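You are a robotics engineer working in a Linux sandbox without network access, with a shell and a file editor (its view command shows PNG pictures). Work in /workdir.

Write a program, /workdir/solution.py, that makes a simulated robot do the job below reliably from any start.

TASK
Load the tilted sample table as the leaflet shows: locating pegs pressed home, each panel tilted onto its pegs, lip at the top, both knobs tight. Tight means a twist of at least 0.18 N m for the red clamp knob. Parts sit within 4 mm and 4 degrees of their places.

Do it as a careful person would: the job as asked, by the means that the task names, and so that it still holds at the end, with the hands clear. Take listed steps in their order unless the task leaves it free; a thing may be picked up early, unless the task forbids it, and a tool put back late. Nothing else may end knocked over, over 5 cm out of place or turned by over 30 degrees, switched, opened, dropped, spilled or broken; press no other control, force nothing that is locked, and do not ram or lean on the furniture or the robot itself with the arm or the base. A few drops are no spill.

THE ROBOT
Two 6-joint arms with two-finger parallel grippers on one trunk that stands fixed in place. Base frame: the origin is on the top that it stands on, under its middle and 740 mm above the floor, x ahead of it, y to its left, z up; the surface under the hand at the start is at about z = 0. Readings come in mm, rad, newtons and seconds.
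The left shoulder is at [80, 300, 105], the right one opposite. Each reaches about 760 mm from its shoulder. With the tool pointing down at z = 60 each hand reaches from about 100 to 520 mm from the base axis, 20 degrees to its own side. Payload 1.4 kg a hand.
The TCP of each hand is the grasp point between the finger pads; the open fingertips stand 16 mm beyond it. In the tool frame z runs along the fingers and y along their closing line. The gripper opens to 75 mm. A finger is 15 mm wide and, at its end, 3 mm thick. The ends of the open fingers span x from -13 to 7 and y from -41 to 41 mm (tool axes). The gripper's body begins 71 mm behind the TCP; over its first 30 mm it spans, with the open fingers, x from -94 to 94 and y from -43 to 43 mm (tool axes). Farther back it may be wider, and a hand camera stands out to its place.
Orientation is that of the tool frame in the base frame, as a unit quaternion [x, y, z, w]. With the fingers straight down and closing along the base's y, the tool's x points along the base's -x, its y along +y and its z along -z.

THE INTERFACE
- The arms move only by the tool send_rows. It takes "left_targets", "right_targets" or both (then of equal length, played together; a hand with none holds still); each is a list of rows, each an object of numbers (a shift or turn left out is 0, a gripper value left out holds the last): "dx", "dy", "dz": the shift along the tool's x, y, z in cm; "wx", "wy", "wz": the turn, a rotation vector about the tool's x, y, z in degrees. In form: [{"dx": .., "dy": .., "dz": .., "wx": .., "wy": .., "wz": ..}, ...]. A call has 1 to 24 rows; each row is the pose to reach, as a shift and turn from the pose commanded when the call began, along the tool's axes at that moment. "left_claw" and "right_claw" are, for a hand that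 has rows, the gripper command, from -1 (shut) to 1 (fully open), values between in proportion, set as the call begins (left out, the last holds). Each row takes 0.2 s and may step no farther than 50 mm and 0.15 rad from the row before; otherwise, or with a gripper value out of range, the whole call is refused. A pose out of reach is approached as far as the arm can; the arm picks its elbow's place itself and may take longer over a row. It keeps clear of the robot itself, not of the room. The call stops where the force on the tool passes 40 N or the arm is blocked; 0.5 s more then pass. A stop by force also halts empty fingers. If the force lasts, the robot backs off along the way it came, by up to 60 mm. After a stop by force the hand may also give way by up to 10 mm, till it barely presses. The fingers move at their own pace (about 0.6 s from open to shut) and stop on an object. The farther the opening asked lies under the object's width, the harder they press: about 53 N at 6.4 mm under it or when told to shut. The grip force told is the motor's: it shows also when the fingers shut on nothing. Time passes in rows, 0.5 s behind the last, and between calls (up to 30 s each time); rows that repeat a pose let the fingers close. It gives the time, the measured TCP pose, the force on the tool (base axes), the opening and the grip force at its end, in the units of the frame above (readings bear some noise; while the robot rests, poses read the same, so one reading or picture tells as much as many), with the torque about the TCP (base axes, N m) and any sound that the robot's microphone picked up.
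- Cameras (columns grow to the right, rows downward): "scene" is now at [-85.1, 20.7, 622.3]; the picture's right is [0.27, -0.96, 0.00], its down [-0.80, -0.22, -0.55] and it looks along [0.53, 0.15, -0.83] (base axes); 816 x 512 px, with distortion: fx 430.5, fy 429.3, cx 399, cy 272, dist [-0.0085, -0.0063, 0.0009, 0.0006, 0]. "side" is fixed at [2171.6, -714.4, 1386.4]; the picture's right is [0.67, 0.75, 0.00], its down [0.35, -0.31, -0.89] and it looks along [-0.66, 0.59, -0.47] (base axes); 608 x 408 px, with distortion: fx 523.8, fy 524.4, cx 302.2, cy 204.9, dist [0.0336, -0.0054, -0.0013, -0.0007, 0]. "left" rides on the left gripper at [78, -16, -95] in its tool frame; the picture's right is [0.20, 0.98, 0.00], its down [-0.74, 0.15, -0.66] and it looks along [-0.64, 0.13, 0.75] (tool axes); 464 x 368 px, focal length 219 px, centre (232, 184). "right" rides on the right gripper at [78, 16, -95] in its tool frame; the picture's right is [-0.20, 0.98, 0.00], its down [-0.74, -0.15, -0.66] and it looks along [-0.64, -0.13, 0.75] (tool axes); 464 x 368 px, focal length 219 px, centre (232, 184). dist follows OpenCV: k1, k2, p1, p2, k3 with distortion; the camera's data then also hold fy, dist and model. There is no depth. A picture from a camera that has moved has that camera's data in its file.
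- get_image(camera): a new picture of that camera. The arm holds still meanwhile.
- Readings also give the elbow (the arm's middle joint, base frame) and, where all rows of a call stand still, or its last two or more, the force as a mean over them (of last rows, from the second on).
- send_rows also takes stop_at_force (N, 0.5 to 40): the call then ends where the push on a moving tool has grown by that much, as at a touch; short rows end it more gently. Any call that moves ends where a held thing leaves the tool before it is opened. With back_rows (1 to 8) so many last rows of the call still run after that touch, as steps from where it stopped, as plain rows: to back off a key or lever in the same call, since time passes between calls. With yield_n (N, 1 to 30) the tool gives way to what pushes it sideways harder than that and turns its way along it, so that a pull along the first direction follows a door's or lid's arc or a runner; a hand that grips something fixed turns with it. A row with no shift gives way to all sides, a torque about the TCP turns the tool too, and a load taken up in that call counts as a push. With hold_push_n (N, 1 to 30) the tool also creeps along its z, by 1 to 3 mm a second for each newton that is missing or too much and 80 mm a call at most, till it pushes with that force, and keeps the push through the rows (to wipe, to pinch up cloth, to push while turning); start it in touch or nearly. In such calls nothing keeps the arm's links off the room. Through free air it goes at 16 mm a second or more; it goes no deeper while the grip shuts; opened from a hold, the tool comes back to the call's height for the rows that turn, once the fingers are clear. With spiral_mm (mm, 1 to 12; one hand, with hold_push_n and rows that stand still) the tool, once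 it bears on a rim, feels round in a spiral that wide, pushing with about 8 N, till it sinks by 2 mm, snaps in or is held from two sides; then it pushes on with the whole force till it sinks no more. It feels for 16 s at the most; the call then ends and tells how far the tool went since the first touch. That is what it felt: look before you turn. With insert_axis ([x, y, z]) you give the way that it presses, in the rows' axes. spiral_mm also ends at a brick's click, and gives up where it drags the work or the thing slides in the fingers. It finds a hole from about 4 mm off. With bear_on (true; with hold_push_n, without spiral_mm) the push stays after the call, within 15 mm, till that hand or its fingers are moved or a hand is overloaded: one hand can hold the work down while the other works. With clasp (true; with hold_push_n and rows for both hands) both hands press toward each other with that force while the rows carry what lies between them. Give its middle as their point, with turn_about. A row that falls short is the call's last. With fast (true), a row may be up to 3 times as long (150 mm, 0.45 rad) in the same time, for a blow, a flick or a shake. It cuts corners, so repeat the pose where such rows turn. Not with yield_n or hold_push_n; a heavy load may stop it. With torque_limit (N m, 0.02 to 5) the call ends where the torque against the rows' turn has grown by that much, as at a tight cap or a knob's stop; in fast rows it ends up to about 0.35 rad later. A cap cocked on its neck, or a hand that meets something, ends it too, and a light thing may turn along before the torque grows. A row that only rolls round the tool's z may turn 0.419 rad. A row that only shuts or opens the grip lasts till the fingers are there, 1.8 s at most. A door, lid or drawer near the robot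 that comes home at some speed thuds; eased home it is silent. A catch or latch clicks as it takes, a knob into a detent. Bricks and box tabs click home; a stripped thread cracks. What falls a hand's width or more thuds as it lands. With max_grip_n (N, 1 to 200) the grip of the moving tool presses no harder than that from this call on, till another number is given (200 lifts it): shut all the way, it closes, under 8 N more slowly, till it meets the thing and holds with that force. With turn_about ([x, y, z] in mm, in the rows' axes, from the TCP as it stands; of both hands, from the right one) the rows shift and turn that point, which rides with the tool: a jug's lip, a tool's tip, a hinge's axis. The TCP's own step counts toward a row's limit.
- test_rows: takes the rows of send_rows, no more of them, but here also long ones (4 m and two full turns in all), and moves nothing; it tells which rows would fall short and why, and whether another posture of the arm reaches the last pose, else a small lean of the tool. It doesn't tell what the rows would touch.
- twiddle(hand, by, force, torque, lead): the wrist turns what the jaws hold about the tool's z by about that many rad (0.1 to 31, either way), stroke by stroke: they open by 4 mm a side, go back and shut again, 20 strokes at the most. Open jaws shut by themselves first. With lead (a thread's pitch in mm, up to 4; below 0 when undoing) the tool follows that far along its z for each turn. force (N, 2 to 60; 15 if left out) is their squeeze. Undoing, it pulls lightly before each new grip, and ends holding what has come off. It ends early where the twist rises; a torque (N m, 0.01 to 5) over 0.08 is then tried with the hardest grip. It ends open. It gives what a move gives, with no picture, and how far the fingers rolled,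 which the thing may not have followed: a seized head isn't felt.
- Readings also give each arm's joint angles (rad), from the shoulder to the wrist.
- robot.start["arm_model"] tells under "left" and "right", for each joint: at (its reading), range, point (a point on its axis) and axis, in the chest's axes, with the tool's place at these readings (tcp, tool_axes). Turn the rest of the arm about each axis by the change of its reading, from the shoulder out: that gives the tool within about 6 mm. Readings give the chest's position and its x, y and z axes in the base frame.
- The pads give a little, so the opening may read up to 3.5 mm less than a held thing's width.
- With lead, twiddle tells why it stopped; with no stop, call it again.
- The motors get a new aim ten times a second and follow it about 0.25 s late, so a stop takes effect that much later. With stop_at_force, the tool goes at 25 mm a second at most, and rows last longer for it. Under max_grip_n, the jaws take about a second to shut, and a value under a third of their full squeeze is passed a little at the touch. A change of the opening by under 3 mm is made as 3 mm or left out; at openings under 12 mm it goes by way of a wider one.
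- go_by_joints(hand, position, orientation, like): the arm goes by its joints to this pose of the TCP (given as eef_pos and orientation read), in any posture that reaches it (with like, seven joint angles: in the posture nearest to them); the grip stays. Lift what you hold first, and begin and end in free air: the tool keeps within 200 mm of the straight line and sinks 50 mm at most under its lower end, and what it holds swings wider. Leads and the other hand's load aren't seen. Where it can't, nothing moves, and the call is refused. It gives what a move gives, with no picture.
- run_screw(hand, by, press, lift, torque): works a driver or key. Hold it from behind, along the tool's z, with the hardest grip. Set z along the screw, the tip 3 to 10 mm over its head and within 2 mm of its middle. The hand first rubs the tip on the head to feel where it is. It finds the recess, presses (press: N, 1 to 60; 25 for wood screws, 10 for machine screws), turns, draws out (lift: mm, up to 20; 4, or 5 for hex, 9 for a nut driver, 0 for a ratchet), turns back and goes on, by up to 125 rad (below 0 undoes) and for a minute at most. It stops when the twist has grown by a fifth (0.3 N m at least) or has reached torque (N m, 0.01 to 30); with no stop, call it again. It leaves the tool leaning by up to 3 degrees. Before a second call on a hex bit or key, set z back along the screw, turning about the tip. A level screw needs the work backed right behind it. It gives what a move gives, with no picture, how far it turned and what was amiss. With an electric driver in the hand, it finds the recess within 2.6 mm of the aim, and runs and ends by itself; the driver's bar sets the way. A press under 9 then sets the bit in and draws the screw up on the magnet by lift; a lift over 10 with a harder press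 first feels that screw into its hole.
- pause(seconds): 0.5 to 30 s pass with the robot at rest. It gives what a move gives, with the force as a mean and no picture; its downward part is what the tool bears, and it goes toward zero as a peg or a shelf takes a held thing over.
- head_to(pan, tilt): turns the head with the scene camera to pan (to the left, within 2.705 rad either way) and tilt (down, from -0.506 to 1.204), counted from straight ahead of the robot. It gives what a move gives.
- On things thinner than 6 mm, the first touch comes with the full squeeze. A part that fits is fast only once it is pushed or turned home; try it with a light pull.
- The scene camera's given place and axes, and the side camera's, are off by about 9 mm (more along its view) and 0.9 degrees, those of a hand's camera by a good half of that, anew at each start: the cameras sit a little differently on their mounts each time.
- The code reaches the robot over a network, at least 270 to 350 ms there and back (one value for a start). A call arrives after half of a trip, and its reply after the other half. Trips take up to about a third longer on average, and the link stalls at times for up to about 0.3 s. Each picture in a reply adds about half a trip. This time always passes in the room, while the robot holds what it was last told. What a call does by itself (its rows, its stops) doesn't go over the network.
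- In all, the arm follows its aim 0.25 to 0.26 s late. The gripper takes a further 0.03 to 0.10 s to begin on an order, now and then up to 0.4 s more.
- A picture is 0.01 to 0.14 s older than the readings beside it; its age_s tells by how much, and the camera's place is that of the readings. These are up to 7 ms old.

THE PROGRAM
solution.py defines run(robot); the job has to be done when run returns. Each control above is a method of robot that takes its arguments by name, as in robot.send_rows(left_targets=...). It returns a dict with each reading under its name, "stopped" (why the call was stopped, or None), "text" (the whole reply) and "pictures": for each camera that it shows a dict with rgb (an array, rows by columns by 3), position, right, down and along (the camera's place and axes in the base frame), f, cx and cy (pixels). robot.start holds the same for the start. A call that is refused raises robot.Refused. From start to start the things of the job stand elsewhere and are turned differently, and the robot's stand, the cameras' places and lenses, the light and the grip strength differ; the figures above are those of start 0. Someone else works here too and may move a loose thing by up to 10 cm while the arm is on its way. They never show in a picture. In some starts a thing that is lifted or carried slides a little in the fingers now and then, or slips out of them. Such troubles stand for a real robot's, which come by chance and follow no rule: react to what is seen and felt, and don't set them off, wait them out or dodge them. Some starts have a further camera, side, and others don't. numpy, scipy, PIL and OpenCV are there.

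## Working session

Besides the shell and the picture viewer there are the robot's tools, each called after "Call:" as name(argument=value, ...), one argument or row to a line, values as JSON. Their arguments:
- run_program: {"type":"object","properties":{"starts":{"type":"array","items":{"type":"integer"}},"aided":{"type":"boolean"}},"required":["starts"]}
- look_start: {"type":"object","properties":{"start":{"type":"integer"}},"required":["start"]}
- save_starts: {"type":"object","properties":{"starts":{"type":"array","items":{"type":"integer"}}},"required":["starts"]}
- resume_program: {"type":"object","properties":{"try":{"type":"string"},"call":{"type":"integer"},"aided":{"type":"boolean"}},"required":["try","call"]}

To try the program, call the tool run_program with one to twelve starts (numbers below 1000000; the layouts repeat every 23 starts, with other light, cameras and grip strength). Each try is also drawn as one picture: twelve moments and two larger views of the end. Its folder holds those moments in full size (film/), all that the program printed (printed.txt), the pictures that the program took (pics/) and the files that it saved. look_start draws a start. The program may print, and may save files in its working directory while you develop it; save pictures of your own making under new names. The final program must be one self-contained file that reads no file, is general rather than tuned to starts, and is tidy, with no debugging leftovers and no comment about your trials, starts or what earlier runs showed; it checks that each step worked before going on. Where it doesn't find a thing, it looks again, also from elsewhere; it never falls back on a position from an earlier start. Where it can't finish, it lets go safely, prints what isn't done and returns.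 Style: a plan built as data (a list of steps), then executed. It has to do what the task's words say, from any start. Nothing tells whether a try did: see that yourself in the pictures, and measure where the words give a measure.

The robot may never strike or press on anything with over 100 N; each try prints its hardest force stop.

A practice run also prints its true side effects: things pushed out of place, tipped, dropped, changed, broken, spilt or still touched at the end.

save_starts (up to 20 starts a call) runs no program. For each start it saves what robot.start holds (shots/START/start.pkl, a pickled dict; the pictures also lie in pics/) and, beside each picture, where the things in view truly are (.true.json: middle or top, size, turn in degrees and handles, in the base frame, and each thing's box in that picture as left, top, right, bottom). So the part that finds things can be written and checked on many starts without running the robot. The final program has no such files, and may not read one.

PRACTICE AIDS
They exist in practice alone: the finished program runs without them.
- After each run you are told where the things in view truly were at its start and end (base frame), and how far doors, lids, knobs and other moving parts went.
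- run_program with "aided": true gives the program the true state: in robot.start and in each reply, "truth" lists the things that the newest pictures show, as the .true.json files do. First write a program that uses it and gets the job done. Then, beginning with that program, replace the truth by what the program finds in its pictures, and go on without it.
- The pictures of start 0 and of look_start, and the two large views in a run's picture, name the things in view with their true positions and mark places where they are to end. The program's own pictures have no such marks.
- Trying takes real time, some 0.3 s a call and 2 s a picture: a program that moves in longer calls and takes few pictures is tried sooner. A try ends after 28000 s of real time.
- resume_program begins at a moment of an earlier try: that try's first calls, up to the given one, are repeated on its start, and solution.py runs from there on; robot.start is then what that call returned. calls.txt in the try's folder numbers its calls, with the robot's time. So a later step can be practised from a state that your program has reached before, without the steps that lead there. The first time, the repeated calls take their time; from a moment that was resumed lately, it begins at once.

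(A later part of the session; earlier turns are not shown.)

```bash
cd /workdir && cat src/d_things.py
```

```text
# ---------------------------------------------------------------- the loose things
# A panel's frame lies on the middle of its sheet, with y toward the lip; the block's on the
# middle of its top. A peg's lies under its head and a knob's under its flange, with z up the axis.

PANEL = np.array([55.0, 75.0])
SHEET, LIP, REST_HEIGHT = 2.0, 20.0, 30.0
PANEL_HOLES = np.c_[tuple(grid(np.arange(-2, 3) * 16.0, np.arange(-3, 4) * 16.0, [0.0]))]
BLOCK, BLOCK_HEIGHT = np.array([78.0, 50.0]), 20.0
BLOCK_HOLES = np.c_[tuple(grid([-52.0, 0, 52], [-27.0, 27], [0.0]))]
HEAD_RADIUS, TOP_RADIUS, HEAD, PIN_RADIUS, PIN = 10.0, 8.0, 24.0, 3.5, 14.0
CAP_RADIUS, CAP_FOOT, KNOB, FLANGE_RADIUS = 15.0, 11.0, 26.0, 20.0
LEAFLET_LEAN = 25 * DEG
PANELS = ('gold', 'black', 'silver')
HEAD_BODY = np.vstack([circle(HEAD_RADIUS), circle(HEAD_RADIUS, HEAD - 6), circle(TOP_RADIUS, HEAD)])
PIN_BODY = np.vstack([circle(PIN_RADIUS, 0, 8), circle(PIN_RADIUS, -PIN, 8)])
CAP_BODY = np.vstack([circle(CAP_RADIUS, CAP_FOOT), circle(CAP_RADIUS, KNOB - 1), circle(CAP_RADIUS - 1, KNOB)])
FLAT_DOUBT = [20, 20, 5, 0.02, 0.02, 0.2]
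STANDING_DOUBT = [20, 20, 2, 1e-3, 1e-3, 1e-3]
HEADSTAND = shift(z=HEAD) @ turn(X, np.pi)
BOXES = {'peg': [([-10, -10, 0], [10, 10, HEAD]), ([-4, -4, -PIN], [4, 4, 0])],
         'knob': [([-14, -14, 0], [14, 14, KNOB]), ([-19, -19, 0], [19, 19, 4])],
         'block': [([*-BLOCK, -BLOCK_HEIGHT], [*BLOCK, 0])],
         **{name: [([*-PANEL, -SHEET], [*PANEL, 0]), ([-PANEL[X], PANEL[Y] - SHEET, 0], [*PANEL, LIP])] for name in PANELS}}
BALLS = {'peg': np.vstack([balls([0, 0, 7], [0, 0, 17], 11, 2), balls([0, 0, -3], [0, 0, -11], 4, 2)]),
         'knob': np.vstack([[0, 0, 16, 16], np.c_[circle(17, 3, 10), np.full(10, 4)]]),
         'panel': np.vstack([balls([-52, y, z], [52, y, z], 3, 9)
                             for y, z in [(y, -1) for y in np.linspace(-72, 72, 11)] + [(74, 17)]])}
REST_BOX = ([-45, -55, -SHEET - REST_HEIGHT], [45, 55, -SHEET])


@dataclass(eq=False)
class Thing:
    kind: str
    pose: np.ndarray
    seen_from: float = np.inf

    def extent(self):
        return np.vstack([corners(*part) for part in BOXES[self.kind]])

    def body(self):
        return carry(self.pose, self.extent())

    def balls(self):
        own = BALLS.get(self.kind, BALLS['panel'])
        return np.c_[carry(self.pose, own[:, :3]), own[:, 3]]

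    def middle(self):
        return carry(self.pose, [0, 0, {'peg': HEAD / 2, 'knob': KNOB - 8}.get(self.kind, 0)])

    def stance(self):
        """1 for a thing that stands upright, 0 for one on its side, -1 for one on its head."""
        return round(self.pose[Z, Z])


def contour(body, contrast=0, count=48):
    """The edges of a convex body, as a function of the eye's place."""
    def edges(eye):
        back = unit(eye - body.mean(0))
        across = unit(np.cross(back, [0.3, 0.5, 0.8]))
        rays = body - eye
        flat = rays @ np.c_[across, np.cross(back, across)] / -(rays @ back)[:, None]
        ring = cv2.convexHull(flat.astype(np.float32), returnPoints=False).ravel()
        ring = np.r_[ring, ring[0]]
        along = np.r_[0, np.cumsum(norm(np.diff(flat[ring], axis=0), axis=-1))]
        at = (np.arange(count) + 0.5) * along[-1] / count
        points = np.c_[tuple(np.interp(at, along, column) for column in body[ring].T)]
        return Edges(points, unit(np.diff(body[ring], axis=0))[np.searchsorted(along, at) - 1], np.full(count, contrast))
    return edges


def head_edges(eye):
    """The outline of a peg's head, and the near rim of the end that faces the eye."""
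    z, radius = (HEAD, TOP_RADIUS) if eye[Z] > HEAD / 2 else (0, HEAD_RADIUS)
    rim = Edges.rings([[0, 0, z]], radius, 24)
    return Edges.join([contour(HEAD_BODY)(eye), rim.only(rim.points[:, :2] @ unit(eye[:2]) > 2)])


def panel_outline(eye):
    (x, y), inner = PANEL, PANEL[Y] - SHEET
    top, low = (y if eye[Z] > LIP else inner), (0 if eye[Y] > -y else -SHEET)
    parts = [Edges.line([-x, -y, low], [x, -y, low], 20)]
    for side in (-1, 1):
        z = -SHEET if side * eye[X] > x else 0
        parts += [Edges.line([side * x, -y, z], [side * x, inner, z], 24), Edges.line([side * x, y, 0], [side * x, y, LIP], 4)]
    parts.append(Edges.line([x, top, LIP], [-x, top, LIP], 20))
    foot_y, foot_z = (inner, 0) if eye[Y] < y else (y, -SHEET)
    return Edges.join(parts + [Edges.line([x, foot_y, foot_z], [-x, foot_y, foot_z], 14)])


def panel_edges(eye):
    return Edges.join([panel_outline(eye), Edges.rings(PANEL_HOLES, 4.0, 8)])


block_outline = contour(corners(*BOXES['block'][0]), 0, 100)


def block_edges(eye):
    return Edges.join([block_outline(eye), Edges.rings(BLOCK_HOLES, 4.0, 8, 1)])


def fit_thing(view, kind, pose, doubt):
    """Fit a panel, peg or knob whose pose is nearly known."""
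    if kind == 'knob':
        return view.fit(contour(CAP_BODY, -1), pose, doubt, (7, 5, 3, 2, 2), 2 * (view.rgb[..., 0] - view.rgb[..., 1]))
    return view.fit(head_edges if kind == 'peg' else panel_edges, pose, doubt, (7, 5, 3, 2, 2))


def filled(mask):
    """A mask with its small holes closed."""
    _, labels, sizes, _ = cv2.connectedComponentsWithStats((~mask).astype(np.uint8), connectivity=4)
    return mask | (sizes[labels, cv2.CC_STAT_AREA] < 300)


def colours(view):
    """Masks of the bench and of what is dark, pale, gold or red against it."""
    bench = is_bench(view.rgb)
    sample = view.rgb[bench & (view.free > 0)]
    shade = np.median(sample, 0) if len(sample) > 500 else np.array([80.0, 125, 95])
    red, green, blue = np.moveaxis(view.rgb + 3, -1, 0)
    is_red = (red > 1.6 * green) & (red > 1.35 * blue) & (blue > 0.62 * green) & (red > 0.7 * shade[0])
    gold = (green > 1.45 * blue) & (red > 1.05 * green) & ~is_red
    plain = ~(bench | gold | is_red)
    return {'bench': bench, 'gold': gold, 'knob': is_red,
            'black': ~bench & (green < 0.75 * shade[1]) & ~is_red, 'silver': filled(plain & (red > 1.35 * shade[0]))}


def spot_slab(view, mask, free, height, half):
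    """Level poses at which a rectangle fills the mask, the best first."""
    cell, eye = 3.0, place(view.camera())
    xs, ys = (eye[axis] + np.arange(-420, 420, cell) for axis in (X, Y))
    pixels = view.project(np.dstack([*np.meshgrid(xs, ys), np.full((len(ys), len(xs)), height)]))
    shown = view.shows(pixels, free) & (view.rays(pixels)[..., Z] < 0)
    votes = (2 * view.sample(mask.astype(np.float32), pixels) - 1) * shown
    offsets = np.dstack(np.meshgrid(*[np.arange(-37, 38) * cell] * 2))
    scores, yaws = [], np.arange(0, np.pi, 5 * DEG)
    for yaw in yaws:
        beyond = (np.abs(offsets @ turn(Z, yaw)[:2, :2]) - half).max(-1)
        inside, around = beyond < -1, (beyond > 3) & (beyond < 16)
        scores.append(cv2.filter2D(votes.astype(np.float32), -1, 0.65 * inside / inside.sum() - 0.35 * around / around.sum(),
                                   borderType=cv2.BORDER_CONSTANT))
    best, which = np.max(scores, 0), np.argmax(scores, 0)
    for _ in range(3):
        row, column = np.unravel_index(best.argmax(), best.shape)
        if best[row, column] < 0.4:
            return
        yield shift(xs[column], ys[row], height) @ turn(Z, yaws[which[row, column]])
        cv2.circle(best, (int(column), int(row)), 25, -1, -1)


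def fit_panel(view, pose, free, doubt=FLAT_DOUBT):
    """Fit a panel, minding that its holes also match when taken a row off."""
    best = view.fit(panel_edges, pose, doubt, (7, 5, 3, 2), free=free)
    for _ in range(3):
        steps = circle(16, count=4) if best.share > 0.6 else circle(8, count=6)
        rivals = [view.fit(panel_edges, best.pose @ shift(*step), doubt, (5, 3, 2), free=free) for step in steps]
        rival = max(rivals, key=lambda fit: fit.support)
        if rival.support <= best.support + 2:
            break
        best = rival
    return view.fit(panel_edges, best.pose, doubt, (2, 2), free=free)


def in_plain_view(view, pose):
    """Whether a pose lies on the bench before the robot, neither far from the camera nor seen at a grazing angle."""
    sight = place(pose - view.camera())
    return norm(sight) < 480 and -sight[Z] > 0.35 * norm(sight) and pose[X, 3] > 60


def panel_guesses(view, kind, masks, free):
    """Where a panel was last seen, then where its colour shows, on a rest or on the bench."""
    yield from (panel.pose for panel in view.arm.cell.loose(kind))
    for height in (REST_HEIGHT + SHEET, SHEET):
        for pose in spot_slab(view, masks[kind], free, height, PANEL):
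            yield view.fit(panel_outline, pose @ turn(Z, np.pi * (pose[X, Y] < 0)), [20, 20, 1, 0.005, 0.005, 0.1],
                           (8, 5), free=free).pose


def find_panel(view, kind, masks, free):
    for guess in panel_guesses(view, kind, masks, free):
        fit = fit_panel(view, guess, free)
        turned = view.fit(panel_edges, fit.pose @ turn(Z, np.pi), FLAT_DOUBT, (2, 2), free=free)
        fit = turned if turned.support > fit.support + 8 else fit
        if fit.agreeing > 140 and fit.share > 0.65 and abs(fit.pose[Z, 3] - guess[Z, 3]) < 14 and in_plain_view(view, fit.pose):
            return [Thing(kind, fit.pose)]
    return []


def blotches(view, block, free):
    """The share of a block's top, away from its holes and what may stand in them, that is not of one colour."""
    top = view.silhouette(carry(block, corners([-70, -42, 0], [70, 42, 0]))) & free
    for hole in BLOCK_HOLES:
        top &= 1 - view.silhouette(carry(block, HEAD_BODY + hole), 3)
    if top.sum() < 200:
        return 1.0
    plain = np.median(view.rgb[top > 0], 0)
    return np.mean(norm(view.rgb[top > 0] - plain, axis=-1) > 0.35 * norm(plain))


def find_block(view, masks, free):
    for pose in spot_slab(view, masks['black'], free, BLOCK_HEIGHT, BLOCK):
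        rough = view.fit(block_outline, pose, [20, 20, 2, 0.01, 0.01, 0.2], (8, 5, 3), free=free)
        fit = view.fit(block_edges, rough.pose, FLAT_DOUBT, (4, 3, 2, 2), free=free)
        if fit.agreeing > 50 and fit.share > 0.55 and blotches(view, fit.pose, free) < 0.05 and in_plain_view(view, fit.pose):
            return [Thing('block', fit.pose)]
    return []


def round_blobs(view, mask, free, height, radius):
    """The middles of the patches of a mask that are as thick as a round thing on the bench would be."""
    mask = cv2.morphologyEx(mask.astype(np.uint8), cv2.MORPH_CLOSE, np.ones((3, 3))) & free
    depth = cv2.GaussianBlur(cv2.distanceTransform(mask, cv2.DIST_L2, 5), (0, 0), 1.5)
    rows, columns = np.nonzero((depth > 2.5) & (depth == cv2.dilate(depth, np.ones((7, 7)))))
    found = []
    for pixel in sorted(zip(columns, rows), key=lambda pixel: -depth[pixel[::-1]]):
        point = view.on_level(pixel, height)
        distance = carry(inv(view.camera()), point)[Z]
        size = (depth[pixel[::-1]] + 1) * distance / view.focal / radius
        if distance < 480 and 0.6 < size < 1.6 and all(norm(point - other) > 1.7 * radius for _, other in found):
            found.append((np.array(pixel, float), point))
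    return found


def overlap(view, body, mask, free):
    """How well a body's silhouette fits a mask: 1 where it is filled and nothing lies around it."""
    inside, around = view.silhouette(body), view.silhouette(body, 4)
    around = (around - inside) & free
    return (mask[(inside & free) > 0].sum() / max(inside.sum(), 1)
            - mask[around > 0].sum() / max(around.sum(), 1))


def stands_out(view, body, ground, free):
    """Whether most of what lies around a body is ground."""
    around = (view.silhouette(body, 12) - view.silhouette(body, 4)) & free
    return ground[around > 0].sum() > 0.5 * around.sum()


def find_knobs(view, masks, free):
    redness = view.rgb[..., 0] - view.rgb[..., 1]
    knobs = []
    for _, point in round_blobs(view, masks['knob'], free, KNOB - 8, 0.8 * CAP_RADIUS):
        fit = view.fit(contour(CAP_BODY, -1), shift(*point[:2]), STANDING_DOUBT, image=redness, free=free)
        cap = carry(fit.pose, np.vstack([CAP_BODY, circle(FLANGE_RADIUS)]))
        if (fit.agreeing > 26 and overlap(view, carry(fit.pose, CAP_BODY), masks['knob'], free) > 0.55
                and stands_out(view, cap, masks['bench'] | masks['black'], free)):
            knobs.append(Thing('knob', fit.pose))
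    return knobs


def lying(point, heading):
    """A peg on its side, with the middle of its head at a point and the head toward a heading."""
    return shift(*point) @ turn(Z, heading) @ turn(Y, np.pi / 2) @ shift(z=-HEAD / 2)


def fit_lying_peg(view, point, masks, free):
    """Fit a lying peg's head at all headings, then tell by the pin which way round it lies."""
    def fit_from(pose):
        return view.fit(contour(HEAD_BODY, -1), pose, [2, 20, 20, 0.3, 1e-3, 1e-3], image=view.rgb[..., 0], free=free)

    def best_of(poses):
        return max(map(fit_from, poses), key=lambda fit: fit.support)

    rough = best_of(lying(point, heading) for heading in np.arange(0, np.pi, 20 * DEG)).pose
    fits = [best_of(pose @ shift(z=[0, -5, 5])) for pose in (rough, rough @ HEADSTAND)]
    return max(fits, key=lambda fit: pin_evidence(view, fit.pose, masks) + 0.5 * fit.share)


def find_pegs(view, masks, free, block):
    """The pegs in a view: upright in the block, and on their sides or heads on the bench."""
    def fit_standing(pose):
        return view.fit(contour(HEAD_BODY, -1), pose, STANDING_DOUBT, image=view.rgb[..., 0], free=free)

    pale, pegs = masks['silver'], []
    holes = [] if block is None else carry(block.pose, BLOCK_HOLES)
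    for pixel, point in round_blobs(view, pale, free, HEAD_RADIUS, HEAD_RADIUS):
        raised = view.on_level(pixel, BLOCK_HEIGHT + HEAD / 2)
        if any(norm((raised - hole)[:2]) < 16 for hole in holes):
            fit = fit_standing(shift(*raised[:2], BLOCK_HEIGHT))
        else:
            fit = max(fit_lying_peg(view, point, masks, free), fit_standing(shift(*point[:2]) @ HEADSTAND),
                      key=lambda fit: peg_evidence(view, fit, masks))
        peg = Thing('peg', fit.pose)
        head = carry(fit.pose, HEAD_BODY)
        if (fit.agreeing > 28 and overlap(view, head, pale, free) > 0.45
                and stands_out(view, head, masks['black'] | masks['bench'] if peg.stance() > 0 else masks['bench'], free)
                and all(norm(peg.middle() - other.middle()) > 15 for other in pegs)):
            pegs.append(peg)
    return pegs


def peg_evidence(view, fit, masks):
    return pin_evidence(view, fit.pose, masks) + 2 * fit.share


def pin_evidence(view, pose, masks):
    """The share of the pin's place that differs from the bench, where the head does not hide it."""
    shown = view.silhouette(carry(pose, PIN_BODY)) & (1 - view.silhouette(carry(pose, HEAD_BODY), 1))
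    around = view.silhouette(carry(pose, PIN_BODY), 5) & (1 - view.silhouette(carry(pose, HEAD_BODY), 2)) & (1 - shown)
    if not shown.any() or not around.any():
        return 0.3
    difference = norm(view.rgb[shown > 0] - np.median(view.rgb[around > 0], 0), axis=-1)
    return (np.clip(difference / 50, 0, 1).sum() + 0.3 * 6) / (shown.sum() + 6)


def find_leaflet(view, free):
    """How far ahead the foot of the leaflet's board lies, where the view shows it."""
    xs, ys = np.arange(480, 760, 4.0), np.arange(240, 600, 6.0)
    pixels = view.project(np.dstack([*np.meshgrid(xs, ys), np.zeros((len(ys), len(xs)))]))
    masks, shown = colours(view), view.shows(pixels, free)
    pale, bench = (((view.sample(masks[name].astype(np.float32), pixels) > 0.5) & shown) for name in ('silver', 'bench'))
    edge = pale[:, 3:-1] & pale[:, 4:] & bench[:, :-4]
    feet = xs[2 + edge.argmax(1)[edge.any(1)]]
    if len(feet) >= 8 and norm(place(view.camera())[:2] - [np.median(feet), 420]) < 350:
        return float(np.percentile(feet, 10))


def uncovered(view, but=None):
    """The part of a view that the fixtures do not fill."""
    free = view.free.copy()
    for name, (inward, half) in view.arm.cell.fixtures():
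        if name != but:
            free &= 1 - view.silhouette(carry(inv(inward), corners(-half, half)), 3)
    return free


def find_things(view, free):
    """All that lies on the bench in the free part of a view."""
    cell, masks = view.arm.cell, colours(view)
    found = [thing for kind in PANELS if kind not in cell.loaded for thing in find_panel(view, kind, masks, free)]
    rest = free.copy()
    for thing in found:
        rest &= 1 - view.silhouette(thing.body(), 2)
    found += find_block(view, masks, rest & (1 - cv2.dilate(masks['silver'].astype(np.uint8), np.ones((3, 3)))))
    knobs = find_knobs(view, masks, rest)
    for knob in knobs:
        rest &= 1 - view.silhouette(carry(knob.pose, np.vstack([CAP_BODY, circle(FLANGE_RADIUS, 2)])), 1)
    block = next((thing for thing in found + cell.things if thing.kind == 'block'), None)
    return found + knobs + find_pegs(view, masks, rest, block)
```

```bash
cd /workdir && cat src/e_cell.py src/h_plan.py
```

```text
# ---------------------------------------------------------------- the work cell

class Cell:
    """The robot and all that it knows of its bench."""

    def __init__(self, robot):
        self.robot, self.reading = robot, robot.start
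        self.chance = np.random.default_rng(0)
        self.left, self.right = self.arms = [Arm(self, hand) for hand in ('left', 'right')]
        self.table_place = None    # x, y and yaw
        self.leaflet_front = None
        self.things = []           # what lies loose on the bench
        self.rests = {}            # the pose of each panel where it lay on its rest
        self.loaded = {}           # what is on the table, with its pose there
        self.lost_at = (300, 0)    # where a thing last went missing
        self.snaps = 0             # how often a peg has been heard to snap home

    def call(self, control, **arguments):
        self.reading = getattr(self.robot, control)(**arguments)
        self.snaps += 'snap' in self.reading.get('heard', '')
        return self.reading

    def other(self, arm):
        return self.right if arm is self.left else self.left

    def table(self):
        return table_pose(*self.table_place)

    def fixtures(self):
        yield 'mast', box(np.eye(4), [-170, -62, 0], [2, 62, 800])
        for arm in self.arms:
            yield arm.hand, box(shift(*foot(arm.hand)), [-50, -50, 0], [50, 50, 110])
        if self.table_place is not None:
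            yield 'table', box(self.table(), [*PLATE[0], -12], [*PLATE[1], 6])
            level = self.table() @ turn(X, -TILT)
            for side in (-1, 1):
                yield 'table', box(level, [side * 169 - 26, -12, -ROW_HEIGHT], [side * 169 + 26, 150, 8 - ROW_HEIGHT])
                yield 'table', box(self.table(), [side * 169 - 10, 0, -60], [side * 169 + 10, 150, 0])
        if self.leaflet_front is not None:
            yield 'leaflet', box(shift(self.leaflet_front) @ turn(Y, LEAFLET_LEAN), [0, 190, 0], [100, 820, 300])
        for name, thing in self.loaded.items():
            for part in BOXES[thing.kind]:
                yield name, box(self.table() @ thing.pose, *part)

    def obstacles(self):
        yield from self.fixtures()
        yield 'foot', box(np.eye(4), [-43, -43, 0], [43, 43, 61])
        for arm in self.arms:
            yield 'foot', box(shift(*foot(arm.hand)), [-60, -121, 0], [60, 121, 14])
        for pose in self.rests.values():
            yield 'rest', box(pose, *REST_BOX)
        for thing in self.things:
            for part in BOXES[thing.kind]:
                yield thing, box(thing.pose, *part)

    def loose(self, kind):
        return [thing for thing in self.things if thing.kind == kind]


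def park(arm):
    """Bring an arm up and aside, out of the other's way."""
    posture = np.array([-0.7, -0.55, 1.75, 1.15, np.pi / 2, 0])
    if np.abs(arm.joints() - posture).max() > 0.1:
        arm.go(posture)


def sight_table(cell, view, reaches):
    """Find the table in a view, seeking ever farther from its supposed place, and learn from it where it shows well."""
    for reach in reaches:
        guess = cell.table() if reach is None else spot_table(view, cell.table(), np.array(reach))
        fit = view.fit(table_edges, guess, [30] * 3 + [0.1] * 3, (8, 6, 4, 3, 2, 2))
        if fit.agreeing >= 70 and fit.share >= 0.7:
            view.arm.sightings.append(Sighting.of(view, fit))
            calibrate(cell)
            return


def sight_fingers(views):
    """Find the fingers in the mean of several views, in which all else is blurred."""
    view = views[-1]
    fit = view.fit(finger_edges, view.tool(), [4, 4, 4, 0.01, 0.01, 0.01], (10, 7, 5, 3, 2, 2),
                   np.mean([each.rgb for each in views], 0), np.ones_like(view.free))
    print('fingers', fit.agreeing, to_vector(inv(view.tool()) @ fit.pose)[:3].round(1))
    if fit.share > 0.8:
        view.arm.seen_tcp = place(inv(view.camera()) @ fit.pose)


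TABLE_VIEWS = [  # distance, bearing and dip of the line of sight, roll of the wrist, place in the picture
    (330, 0, 50, None, (0, 0)), (240, -25, 55, -80, (0.1, 0)), (200, 10, 35, -30, (-0.2, 0)),
    (270, -35, 30, 0, (0.3, -0.1)), (210, 0, 65, 30, (0, 0)), (250, 10, 45, 85, (0, -0.1)),
    (190, -30, 40, 60, (0, 0.1)), (300, -10, 55, 10, (-0.2, 0))]


def line_of_sight(bearing, dip):
    return np.array([np.cos(bearing) * np.cos(dip), np.sin(bearing) * np.cos(dip), -np.sin(dip)])


def study_table(cell, hand):
    """Look at the table from many sides, to learn its place and the arm's errors."""
    arm, views = getattr(cell, hand), []
    park(cell.other(arm))
    if not any(each.sightings for each in cell.arms):
        cell.table_place = np.array([350.0, 100, 0])
        arm.go(viewpoint(arm, carry(cell.table(), table_marks() * [1.5, 1, 1]), 420, line_of_sight(0, 50 * DEG)))
        sight_table(cell, View(arm), [(170, 70)])
    for distance, bearing, dip, roll, aside in TABLE_VIEWS:
        marks = table_marks()
        marks = marks[SIDE[hand] * marks[:, X] > 130 - 1.1 * distance]
        toward = line_of_sight(-SIDE[hand] * bearing * DEG, dip * DEG)
        arm.go(viewpoint(arm, carry(cell.table(), marks), distance, toward, roll and roll * DEG, aside), FULL_OPENING)
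        views.append(View(arm))
        sight_table(cell, views[-1], [None, (20, 20), (50, 50)] if len(arm.sightings) > 2 else [(50, 50), (170, 70)])
    sight_fingers(views)
    misfits = calibrate(cell, afresh=True)[arm] if arm.sightings else np.array([])
    print('misfits', misfits.round(1), cell.table_place)
    if (misfits < 4).sum() < 6:
        raise Setback(f'the views of the {hand} camera do not agree')


def look(arm):
    """Take a picture, bring what is known of the loose things up to date and give those seen."""
    cell, view = arm.cell, View(arm)
    cell.leaflet_front = find_leaflet(view, uncovered(view, 'leaflet')) or cell.leaflet_front
    free = uncovered(view)
    found = find_things(view, free)
    eye, seen = place(view.camera()), []
    for new in found:
        new.seen_from = norm(new.middle() - eye)
        same = [old for old in cell.loose(new.kind) if old not in seen and
                (new.kind not in ('peg', 'knob') or norm(old.middle() - new.middle()) < 18)]
        old = min(same, key=lambda old: norm(old.middle() - new.middle()), default=None)
        if old is None:
            cell.things.append(new)
        elif new.seen_from < max(old.seen_from, 260) or norm(old.middle() - new.middle()) > max(12, 0.06 * new.seen_from):
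            old.pose, old.seen_from = new.pose, new.seen_from
        seen.append(old or new)
        if new.kind in PANELS and new.pose[Z, 3] > REST_HEIGHT / 2:
            cell.rests[new.kind] = seen[-1].pose
    pale, bench = colours(view)['silver'], is_bench(view.rgb)
    for old in cell.things[:]:
        pixel = view.project(old.middle())
        if old not in seen and norm(old.middle() - eye) < 400 and view.shows(pixel, free):
            column, row = pixel.astype(int)
            patch = (~pale if old.kind == 'peg' else bench)[row - 3:row + 4, column - 3:column + 4]
            if patch.mean() > 0.7:
                cell.things.remove(old)
                cell.lost_at = old.middle()[:2]
    return seen


def look_at(arm, point, distance=290, swing=0.0):
    """Look down at a point on the bench."""
    park(arm.cell.other(arm))
    bearing = np.arctan2(*(point - foot(arm.hand))[1::-1]) + swing
    arm.go(viewpoint(arm, point, distance, line_of_sight(bearing, 66 * DEG)), FULL_OPENING)
    return look(arm)


SURVEY = {'left': [(200, 200), (220, 380), (140, 470), (430, 450), (520, 400)],
          'right': [(130, -90), (280, -20), (280, -220), (230, -400), (430, -400), (450, -190), (580, -150), (600, -370)]}


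def survey(cell, hand):
    """Look over an arm's side of the bench."""
    for x, y in SURVEY[hand]:
        look_at(getattr(cell, hand), np.array([x, y, 15.0]))


STOCK = {'block': 1, 'peg': 6, 'knob': 2, **dict.fromkeys(PANELS, 1)}


def missing(cell, kinds=STOCK):
    """The kinds of which fewer are accounted for than the job has."""
    known = cell.things + list(cell.loaded.values()) + [arm.held for arm in cell.arms if arm.held]
    return [kind for kind in kinds if sum(thing.kind == kind for thing in known) < STOCK[kind]]


def search(cell, found, looks=None):
    """Look over the bench, outward from where a thing went missing and from two sides, till found() holds."""
    spots = np.c_[tuple(grid(np.arange(130, 700, 130.0), np.arange(-520, 600, 130.0)))]
    spots = np.vstack([cell.lost_at, spots[np.argsort(norm(spots - cell.lost_at, axis=-1))]])
    for (swing, distance), (x, y) in itertools.product(((0.5, 290), (-0.8, 240)), spots[:looks]):
        if found():
            return
        try:
            look_at(cell.left if y > 60 else cell.right, np.array([x, y, 15.0]), distance, swing)
        except Setback:
            continue


def take_stock(cell):
    """Search on for whatever the survey has not shown."""
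    search(cell, lambda: not missing(cell))


def fetchable(cell, kind):
    """The loose things of a kind, after a search for any that has gone missing."""
    search(cell, lambda: not missing(cell, [kind]), 4)
    search(cell, lambda: cell.loose(kind))
    if not cell.loose(kind):
        raise Setback(f'no {kind} is to be found')
    return cell.loose(kind)


# ---------------------------------------------------------------- the plan

@dataclass
class Step:
    title: str
    action: object
    arguments: tuple = ()


PLAN = [
    Step('study the table with the left hand', study_table, ('left',)),
    Step('survey the left of the bench', survey, ('left',)),
    Step('study the table with the right hand', study_table, ('right',)),
    Step('survey the right of the bench', survey, ('right',)),
    Step('find all parts', take_stock),
    *[Step(f'press peg {hole} home', set_peg, (hole,)) for hole in (6, 5, 4, 3, 2, 1)],
    *[Step(f'tilt the {kind} panel onto its pegs', load_panel, (kind,)) for kind in PANELS],
    Step('start the left knob', start_knob, (1,)),
    Step('tighten the left knob', tighten_knob, (1,)),
    Step('start the right knob', start_knob, (2,)),
    Step('tighten the right knob', tighten_knob, (2,)),
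    Step('look over the loaded table', inspect),
]
TRIES = 8


def back_off(arm):
    """Draw an arm back from whatever it is close to."""
    if not arm.held and arm.width() < 44:
        arm.grip(44)
    if arm.clearance(arm.joints()).min() < 15:
        ways = np.array([arm.pose() @ shift(z=-40), shift(z=40) @ arm.pose()])
        joints = arm.solve(ways)
        gaps = np.where(arm.leeway(joints) > 0, arm.clearance(np.nan_to_num(joints)), -np.inf)
        arm.line(ways[np.argmax(gaps + [10, 0])], pace=0.3)


def free_hands(cell):
    """Get both arms clear and lay down what they hold."""
    for action in (back_off, lambda arm: arm.held and put_down(arm)):
        for arm in cell.arms:
            try:
                action(arm)
            except (Setback, cell.robot.Refused) as trouble:
                print(f'While freeing the {arm.hand} hand: {trouble}.')


def carry_out(cell, step):
    """Do a step, starting it afresh after a setback; tells whether it got done."""
    for _ in range(TRIES):
        try:
            step.action(cell, *step.arguments)
            return True
        except (Setback, cell.robot.Refused) as trouble:
            print(f'Setback in "{step.title}": {trouble}.')
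            free_hands(cell)
            if holder(cell):
                break
    return False


def withdraw(cell):
    for arm in cell.arms:
        park(arm)


def run(robot):
    cell = Cell(robot)
    undone = list(itertools.dropwhile(lambda step: carry_out(cell, step), PLAN))
    if undone:
        carry_out(cell, Step('withdraw the arms', withdraw))
        print('Not done: ' + '; '.join(step.title for step in undone) + '.')
    else:
        print('The table is loaded.')
```

```bash
cd /workdir && cat src/f_hands.py
```

```text
# ---------------------------------------------------------------- taking and holding

SNUG = 8.0    # how much nearer than the rest of the arm the fingers may come to a thing
AROUND = np.arange(0, 360, 10) * DEG


def rate(arm, ways, cost=0.0, ignore=(), gap=7.0, thorough=False, **outfit):
    """The cost of each way, a row of tool poses: infinite where it is out of reach or not free."""
    joints = arm.solve(ways)
    room = arm.leeway(joints).min(-1)
    body = body_balls(arm.hand)
    height = (ways[..., Z, :3] @ body[:, :3].T + ways[..., Z, 3:] - body[:, 3]).min((1, 2))
    cost = np.where((room > 0.035) & (height > gap), cost + 0.08 / np.maximum(room, 0.035), np.inf)
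    cost = cost + 0.1 * np.nan_to_num(norm((joints[:, 0] - arm.joints()) * JOINT_COST, axis=-1))
    order, rated = np.argsort(cost)[:min(np.isfinite(cost).sum(), 900 if thorough else 3000)], np.full(len(cost), np.inf)
    for start in range(0, len(order), 30):
        batch = order[start:start + 30]
        if cost[batch[0]] > rated.min() and not thorough:
            break
        gaps = arm.clearance(joints[batch].reshape(-1, 6), ignore, snug=SNUG, **outfit).reshape(len(batch), -1).min(-1)
        rated[batch] = np.where(gaps >= gap, cost[batch] + 0.015 * np.maximum(18 - gaps, 0) ** 2, np.inf)
    return rated


def cheapest(costs, trouble):
    if not len(costs) or np.isinf(np.min(costs)):
        raise Setback(trouble)
    return int(np.argmin(costs))


def shunned(arm, poses):
    """An extra cost for tool poses that are like those of earlier mishaps."""
    cost = 0
    for pose in arm.mishaps:
        apart = norm(place(poses - pose), axis=-1) / 30, norm(poses[:, :3, :3] - pose[:3, :3], axis=(1, 2)) / 0.7
        cost += 3 / (1 + norm(apart, axis=0) ** 4)
    return cost


def through(tools, *exits):
    """The ways that lead along the fingers into the tool poses, and out by the exits."""
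    return np.stack([tools @ shift(z=-55), tools @ shift(z=-20), tools, *exits], 1)


@dataclass
class Grasp:
    """Ways to take a thing, as tool poses in the thing's frame, and what each costs."""
    ways: np.ndarray
    cost: np.ndarray
    opening: float
    width: float
    square: np.ndarray = None    # the tool poses once the thing hangs in the fingers
    gap: float = 7.0

    def rate(self, arm, thing, *ignore):
        ways = thing.pose @ self.ways
        return rate(arm, ways, self.cost + shunned(arm, ways[:, 2]), [thing, *ignore], self.gap, opening=self.opening)

    def best(self, arm, thing):
        return cheapest(self.rate(arm, thing), f'the {arm.hand} hand cannot get at the {thing.kind}')


def from_above(height, depth, leans, opening, width, wanted=0.0):
    """Grasps of a round thing from its top, the TCP short of a height on its axis by depth."""
    yaw, lean = grid(AROUND, np.array(leans) * DEG)
    tools = shift(z=height) @ pointing(yaw, lean) @ shift(z=-depth)
    return Grasp(through(tools, shift(z=35) @ tools), 3 * np.abs(lean - wanted * DEG), opening, width)


def from_the_side(heights, yaws, opening, width, leans=(0,), slants=(0,), skews=(0,), asides=(0,)):
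    """Grasps of a lying peg at heights along its axis, the open fingers set off its middle by one of the asides."""
    height, aside, yaw, lean, slant, skew = grid(heights, asides, *(np.array(angles) * DEG for angles in (yaws, leans, slants, skews)))
    tools = turn(X, slant) @ pointing(yaw + skew, lean) @ shift(0, aside, -9)
    ways = shift(z=height)[:, None] @ turn(Y, -np.pi / 2) @ through(tools, shift(z=35) @ tools)
    cost = 2 * np.abs(lean) + 3 * np.abs(slant) + 5 * np.abs(skew) + np.abs(height - np.mean(heights)) / 10 + np.abs(aside) / 5
    return Grasp(ways, cost, opening, width)


LEANS, SLANTS = (-50, -40, -20, 0, 20, 40, 50), range(-30, 31, 15)
PEG_BY_HEAD = from_above(16, 9, [0], 40, 2 * HEAD_RADIUS)
PEG_BY_PIN = from_the_side([-9.5], [180], 26, 2 * PIN_RADIUS)
PEG_TO_LAY = from_above(14, 8, range(-35, 36, 5), 40, 2 * HEAD_RADIUS, wanted=-35)
PEG_TO_MOVE = [  # the stance of a peg and a grasp of it, the handiest first; the last three are for tight corners
    (0, from_the_side([12], [0, 180], 32, 2 * HEAD_RADIUS, range(-30, 46, 15), range(-24, 25, 8))),
    (1, PEG_TO_LAY),
    (-1, replace(PEG_TO_LAY, ways=HEADSTAND @ PEG_TO_LAY.ways)),
    (0, from_the_side([4, 12, 20], [0, 180], 34, 2 * HEAD_RADIUS, LEANS, SLANTS, range(-30, 31, 15), (-4, 0, 4))),
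    (0, from_the_side([(HEAD - PIN) / 2], [-90, 90], 52, HEAD + PIN, LEANS, [0], range(-20, 21, 10), (-3, 0, 3))),
    (0, from_the_side([-10], [0, 180], 22, 2 * PIN_RADIUS, LEANS, SLANTS, range(-45, 46, 15), (-4, 0, 4)))]
KNOB_BY_CAP = from_above(KNOB - 9, 8, [0], 52, 2 * CAP_RADIUS + 1.5)
KNOB_TO_MOVE = from_above(KNOB - 5, 11, [*range(0, 46, 5), 48, 50], 52, 2 * CAP_RADIUS + 1.5)


def by_the_lip():
    """Grasps of a panel's lip. Where the fingers come askew, the panel swings square as it is lifted."""
    along, lean, flip, skew = grid([-32, -16, 0, 16, 32], np.arange(-30, 31, 15) * DEG, [0, np.pi], np.arange(0, 46, 5) * DEG)
    low = 4.5 + 6 * np.abs(np.sin(lean)) + 7 * np.sin(skew)
    tips = shift(along, PANEL[Y] - SHEET / 2, low)
    back = pointing(flip, lean) @ shift(z=-FINGERTIP)
    askew = shift(0, (LIP - low) / 2 * np.sin(skew) * np.cos(skew), (LIP - low) / 2 * np.sin(skew) ** 2) @ turn(X, skew)
    tools, square, pivot = tips @ askew @ back, tips @ back, shift(0, REST_BOX[0][Y], -SHEET)
    swung = [shift(*(place(pivot @ turn(X, share * skew) @ inv(pivot) @ square) - place(tools)).T) @ tools for share in (0.5, 1)]
    cost = 6 * skew + 1.5 * np.abs(lean) + np.abs(along) / 40
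    return Grasp(through(tools, *swung, shift(z=20) @ swung[1] @ shift(z=-25)), cost, 24, SHEET, square)


PANEL_BY_LIP = by_the_lip()


def close_in(arm, way, opening):
    """Go the last stretch of a way, which brings the open fingers around a thing."""
    arm.must(arm.line(way[1], opening))
    arm.settle(way[1], depth=0.3)
    arm.must(arm.line(way[2], pace=0.3))
    if arm.settle(way[2], depth=0.6) > 6:
        arm.line(way[0])
        raise Setback('the fingers were held up on their way in')


def seize(arm, thing, width):
    """Shut the fingers on a round thing. Taken across its axis, it comes square and into their middle."""
    opening = arm.width()
    if abs(arm.grip(0) - width + 1.2) > 3:
        arm.mishaps.append(arm.pose())
        arm.grip(opening)
        arm.line(arm.pose() @ shift(z=-45))
        raise Setback(f'the fingers missed the {thing.kind}')
    arm.cell.things.remove(thing)
    pose = thing.pose = inv(arm.pose()) @ thing.pose
    if abs(pose[Y, Z]) < 0.7:
        thing.pose = shift(pose[X, 3], 0, pose[Z, 3]) @ turn(Y, np.arctan2(pose[X, Z], pose[Z, Z]))
    arm.held, arm.held_width = thing, arm.width()


def approach(arm, thing, grasp):
    """Bring the open fingers around a loose thing, after a look from close by; gives the chosen way's number and poses."""
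    park(arm.cell.other(arm))
    way, stance = thing.pose @ grasp.ways[grasp.best(arm, thing)], thing.stance()
    grasp = replace(grasp, gap=grasp.gap - 2.5)
    try:
        for _ in range(3):
            arm.go(way[0], FULL_OPENING)
            if thing not in look(arm) or thing.stance() != stance:
                raise Setback(f'the {thing.kind} does not lie as it was seen')
            best = grasp.best(arm, thing)
            way = thing.pose @ grasp.ways[best]
            off = to_vector(inv(arm.pose()) @ way[0])
            if norm(off[:3]) < 12 and norm(off[3:]) < 0.3:
                close_in(arm, way, grasp.opening)
                return best, way
        raise Setback(f'the {thing.kind} does not keep still')
    except Setback:
        arm.mishaps.append(way[2])
        raise


def take(arm, thing, grasp):
    _, way = approach(arm, thing, grasp)
    seize(arm, thing, grasp.width)
    arm.line(way[3])
    check_hold(arm)


def take_panel(arm, panel, grasp):
    """Pinch a panel's lip and lift that end till the panel hangs square in the fingers."""
    best, way = approach(arm, panel, grasp)
    print('lip', list(map(int, np.unravel_index(best, (5, 5, 2, 10)))), to_vector(inv(way[2]) @ arm.pose())[:3], end=' ')
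    print('w', arm.grip(0, 15), end=' ')
    arm.cell.things.remove(panel)
    for pose in way[3:5] if norm(place(way[4] - way[2])) > 1 else []:
        arm.line(pose, pace=0.3)
        print(arm.width(), end=' ')
    panel.pose = inv(grasp.square[best])
    arm.held, arm.held_width = panel, arm.grip(0)
    arm.line(way[5])
    print(arm.held_width, arm.width())
    check_hold(arm)


def check_hold(arm, view=None):
    """Make sure that what was held is still there: by the fingers' width or, for a thin sheet, by sight."""
    if arm.width() < arm.held_width - 1.5 or arm.held.kind in PANELS and not refit_held(arm, view or View(arm)):
        kind, arm.held, arm.cell.lost_at = arm.held.kind, None, place(arm.pose())[:2]
        raise Setback(f'the {kind} slipped from the {arm.hand} hand')


def let_go(arm, opening, back=45):
    """Open the fingers and draw them back; gives the thing, with its pose in the base frame."""
    thing, arm.held = arm.held, None
    thing.pose = arm.pose() @ thing.pose
    arm.grip(opening)
    arm.line(arm.pose() @ shift(z=-back))
    return thing


def resting_poses(thing):
    """Poses in which a held thing may be let go on the bench, those it then takes, and their cost."""
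    if thing.kind == 'peg':
        tilts = [turn(Y, (90 - slope) * DEG) @ turn(Z, spin) for slope in (0, 10, 20, 30, 43, -20, -43) for spin in (0, np.pi)]
    else:
        tilts = [np.eye(4)] + [turn(axis, side * 13 * DEG) for axis in (X, Y) for side in (-1, 1)]
    tilts = shift(z=-carry(np.array(tilts), thing.extent())[..., Z].min(-1)) @ tilts
    x, y, yaw, k = grid(np.arange(130, 400, 35.0), np.arange(-420, 430, 35.0), AROUND[::3], range(len(tilts)))
    spots = shift(x, y) @ turn(Z, yaw)
    return spots @ tilts[k], spots @ tilts[0], 5 * norm(tilts[k, :3, Z] - tilts[0, :3, Z], axis=-1)


def put_down(arm, taker=None, grasp=None):
    """Lay a held thing on a free spot of the bench, one at which the taker has a grasp of it."""
    cell, thing = arm.cell, arm.held
    park(cell.other(arm))
    poses, after, cost = resting_poses(thing)
    outline = carry(after, thing.extent())
    room = np.min([box_distance(obstacle, outline).min(-1) for _, obstacle in cell.obstacles()], 0)
    cost = np.where(room > 10, cost + 20 / np.clip(room, 10, 70) + 2 * (room < 25), np.inf)
    cost += norm(place(poses) - place(arm.pose()), axis=-1) / 400
    ways = shift(z=[45, 12, 0.5]) @ (poses @ inv(thing.pose))[:, None]
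    if taker:
        handy = grasp.ways[np.argsort(grasp.cost, kind='stable')[:min(36, np.isfinite(grasp.cost).sum()):6]]
        ease = np.max([taker.leeway(taker.solve(after[:, None] @ way)).min(-1) for way in handy], 0)
        cost = np.where(ease > 0.15, cost + 0.1 / np.maximum(ease, 0.15), np.inf)
    cost = rate(arm, ways, cost, gap=5, thorough=bool(taker), opening=arm.width() + 14)
    if taker:
        cost = np.min([rate(taker, after[:, None] @ way, cost, [arm], 8, opening=grasp.opening + 16, bare=True)
                       for way in handy], 0)
    way = ways[cheapest(cost, f'no free spot for the {thing.kind}')]
    arm.go(way[0])
    check_hold(arm)
    arm.line(way[1])
    arm.line(way[2], pace=0.3)
    cell.things.append(thing)
    let_go(arm, arm.width() + 16, 50)
    if thing.kind == 'peg':
        thing.pose = lying(thing.middle() * [1, 1, 0] + [0, 0, HEAD_RADIUS], np.arctan2(*thing.pose[1::-1, Z]))
    thing.seen_from = np.inf
    arm.grip(FULL_OPENING)
    look(arm)
    print('put', thing.kind, thing.middle().round())


SLIPS = [shift(x, 0, z + 9) @ turn(Y, angle * DEG) @ shift(z=-9)
         for x, z, angle in itertools.product((0, -5, 5), (0, 4, 8), (0, -7, 7, -14, 14, -23, 23, -33, 33, -45, 45))]


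def refit_held(arm, view):
    """Measure anew how a thing sits in the fingers; tells whether it shows there."""
    tool, thing = view.tool(), arm.held
    doubt = [8, 4, 4, 0.04, 0.08, 0.02] if thing.kind in PANELS else [1.7, 0.6, 1.7, 1e-3, 0.03, 1e-3]

    def fit_from(slip):
        return fit_thing(view, thing.kind, tool @ slip @ thing.pose, doubt)

    def merit(fit):
        return fit.support * fit.share

    fit = fit_from(np.eye(4))
    if fit.share < 0.8:
        slid = max(map(fit_from, SLIPS), key=merit)
        print('SLIP?', round(merit(slid) / max(merit(fit), 0.1), 2), end=' ')
        fit = slid if merit(slid) > (1.15 if thing.kind in PANELS else 1.5) * merit(fit) else fit
    print('held', fit.agreeing, round(fit.share, 2), (to_vector(inv(tool @ thing.pose) @ fit.pose) * [1, 1, 1, 57, 57, 57]).round(1), end=' ')
    if fit.share > 0.5:
        thing.pose = inv(tool) @ fit.pose
    view.hide(thing, tool)
    return fit.share > 0.5


PEG_FROM_HAND = Grasp(through(shift(z=16) @ pointing(np.array([0.5, -0.5]) * np.pi, 0) @ shift(z=-9)), np.zeros(2),
                      44, 2 * HEAD_RADIUS)


def hold_out(giver):
    """Hold a peg where the other hand can get at its head."""
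    peg, taker = giver.held, giver.cell.other(giver)
    x, y, z, yaw, pitch, roll = grid([150, 200, 250], [-60, 0, 60], [60, 100, 140], AROUND[::2],
                                     np.arange(0, 91, 15) * DEG, AROUND[::2])
    tools = shift(x, y, z) @ pointing(yaw, pitch, roll)
    tools = tools[giver.leeway(giver.solve(tools)) > 0.25]
    for _ in range(3):
        planned = peg.pose
        cost = np.min([rate(taker, tools[:, None] @ planned @ way, tools[:, Z, 3] / 100 + shunned(giver, tools), [giver], 20, True)
                       for way in PEG_FROM_HAND.ways], 0)
        giver.go(tools[cheapest(rate(giver, tools[:, None], cost, gap=25), 'no room to hand the peg over')])
        check_hold(giver)
        refit_held(giver, View(giver))
        if norm(peg.pose[:3, Z] - planned[:3, Z]) < 0.2:
            return


def hand_over(giver):
    """Pass a peg, held by its pin, to the other hand, which takes it by the head."""
    cell, peg, grasp = giver.cell, giver.held, PEG_FROM_HAND
    taker = cell.other(giver)
    hold_out(giver)
    in_hand, giver.held = peg.pose, None
    peg.pose = giver.pose() @ in_hand
    cell.things.append(peg)
    try:
        way = grasp.ways[grasp.best(taker, peg)]
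        taker.go(peg.pose @ way[0], FULL_OPENING)
        fit = View(taker).fit(head_edges, peg.pose, [3, 3, 3, 1e-3, 1e-3, 1e-3], (8, 6, 4, 3, 2))
        print('handover', fit.agreeing, round(fit.share, 2), to_vector(inv(peg.pose) @ fit.pose)[:3])
        if fit.share < 0.6:
            raise Setback('the peg does not show in the other hand')
        peg.pose = fit.pose
        close_in(taker, peg.pose @ way, grasp.opening)
        seize(taker, peg, grasp.width)
    except Setback:
        cell.things.remove(peg)
        giver.mishaps.append(giver.pose())
        peg.pose, giver.held = in_hand, peg
        raise
    giver.grip(40)
    taker.line(taker.pose() @ shift(z=-45))
    check_hold(taker)
```

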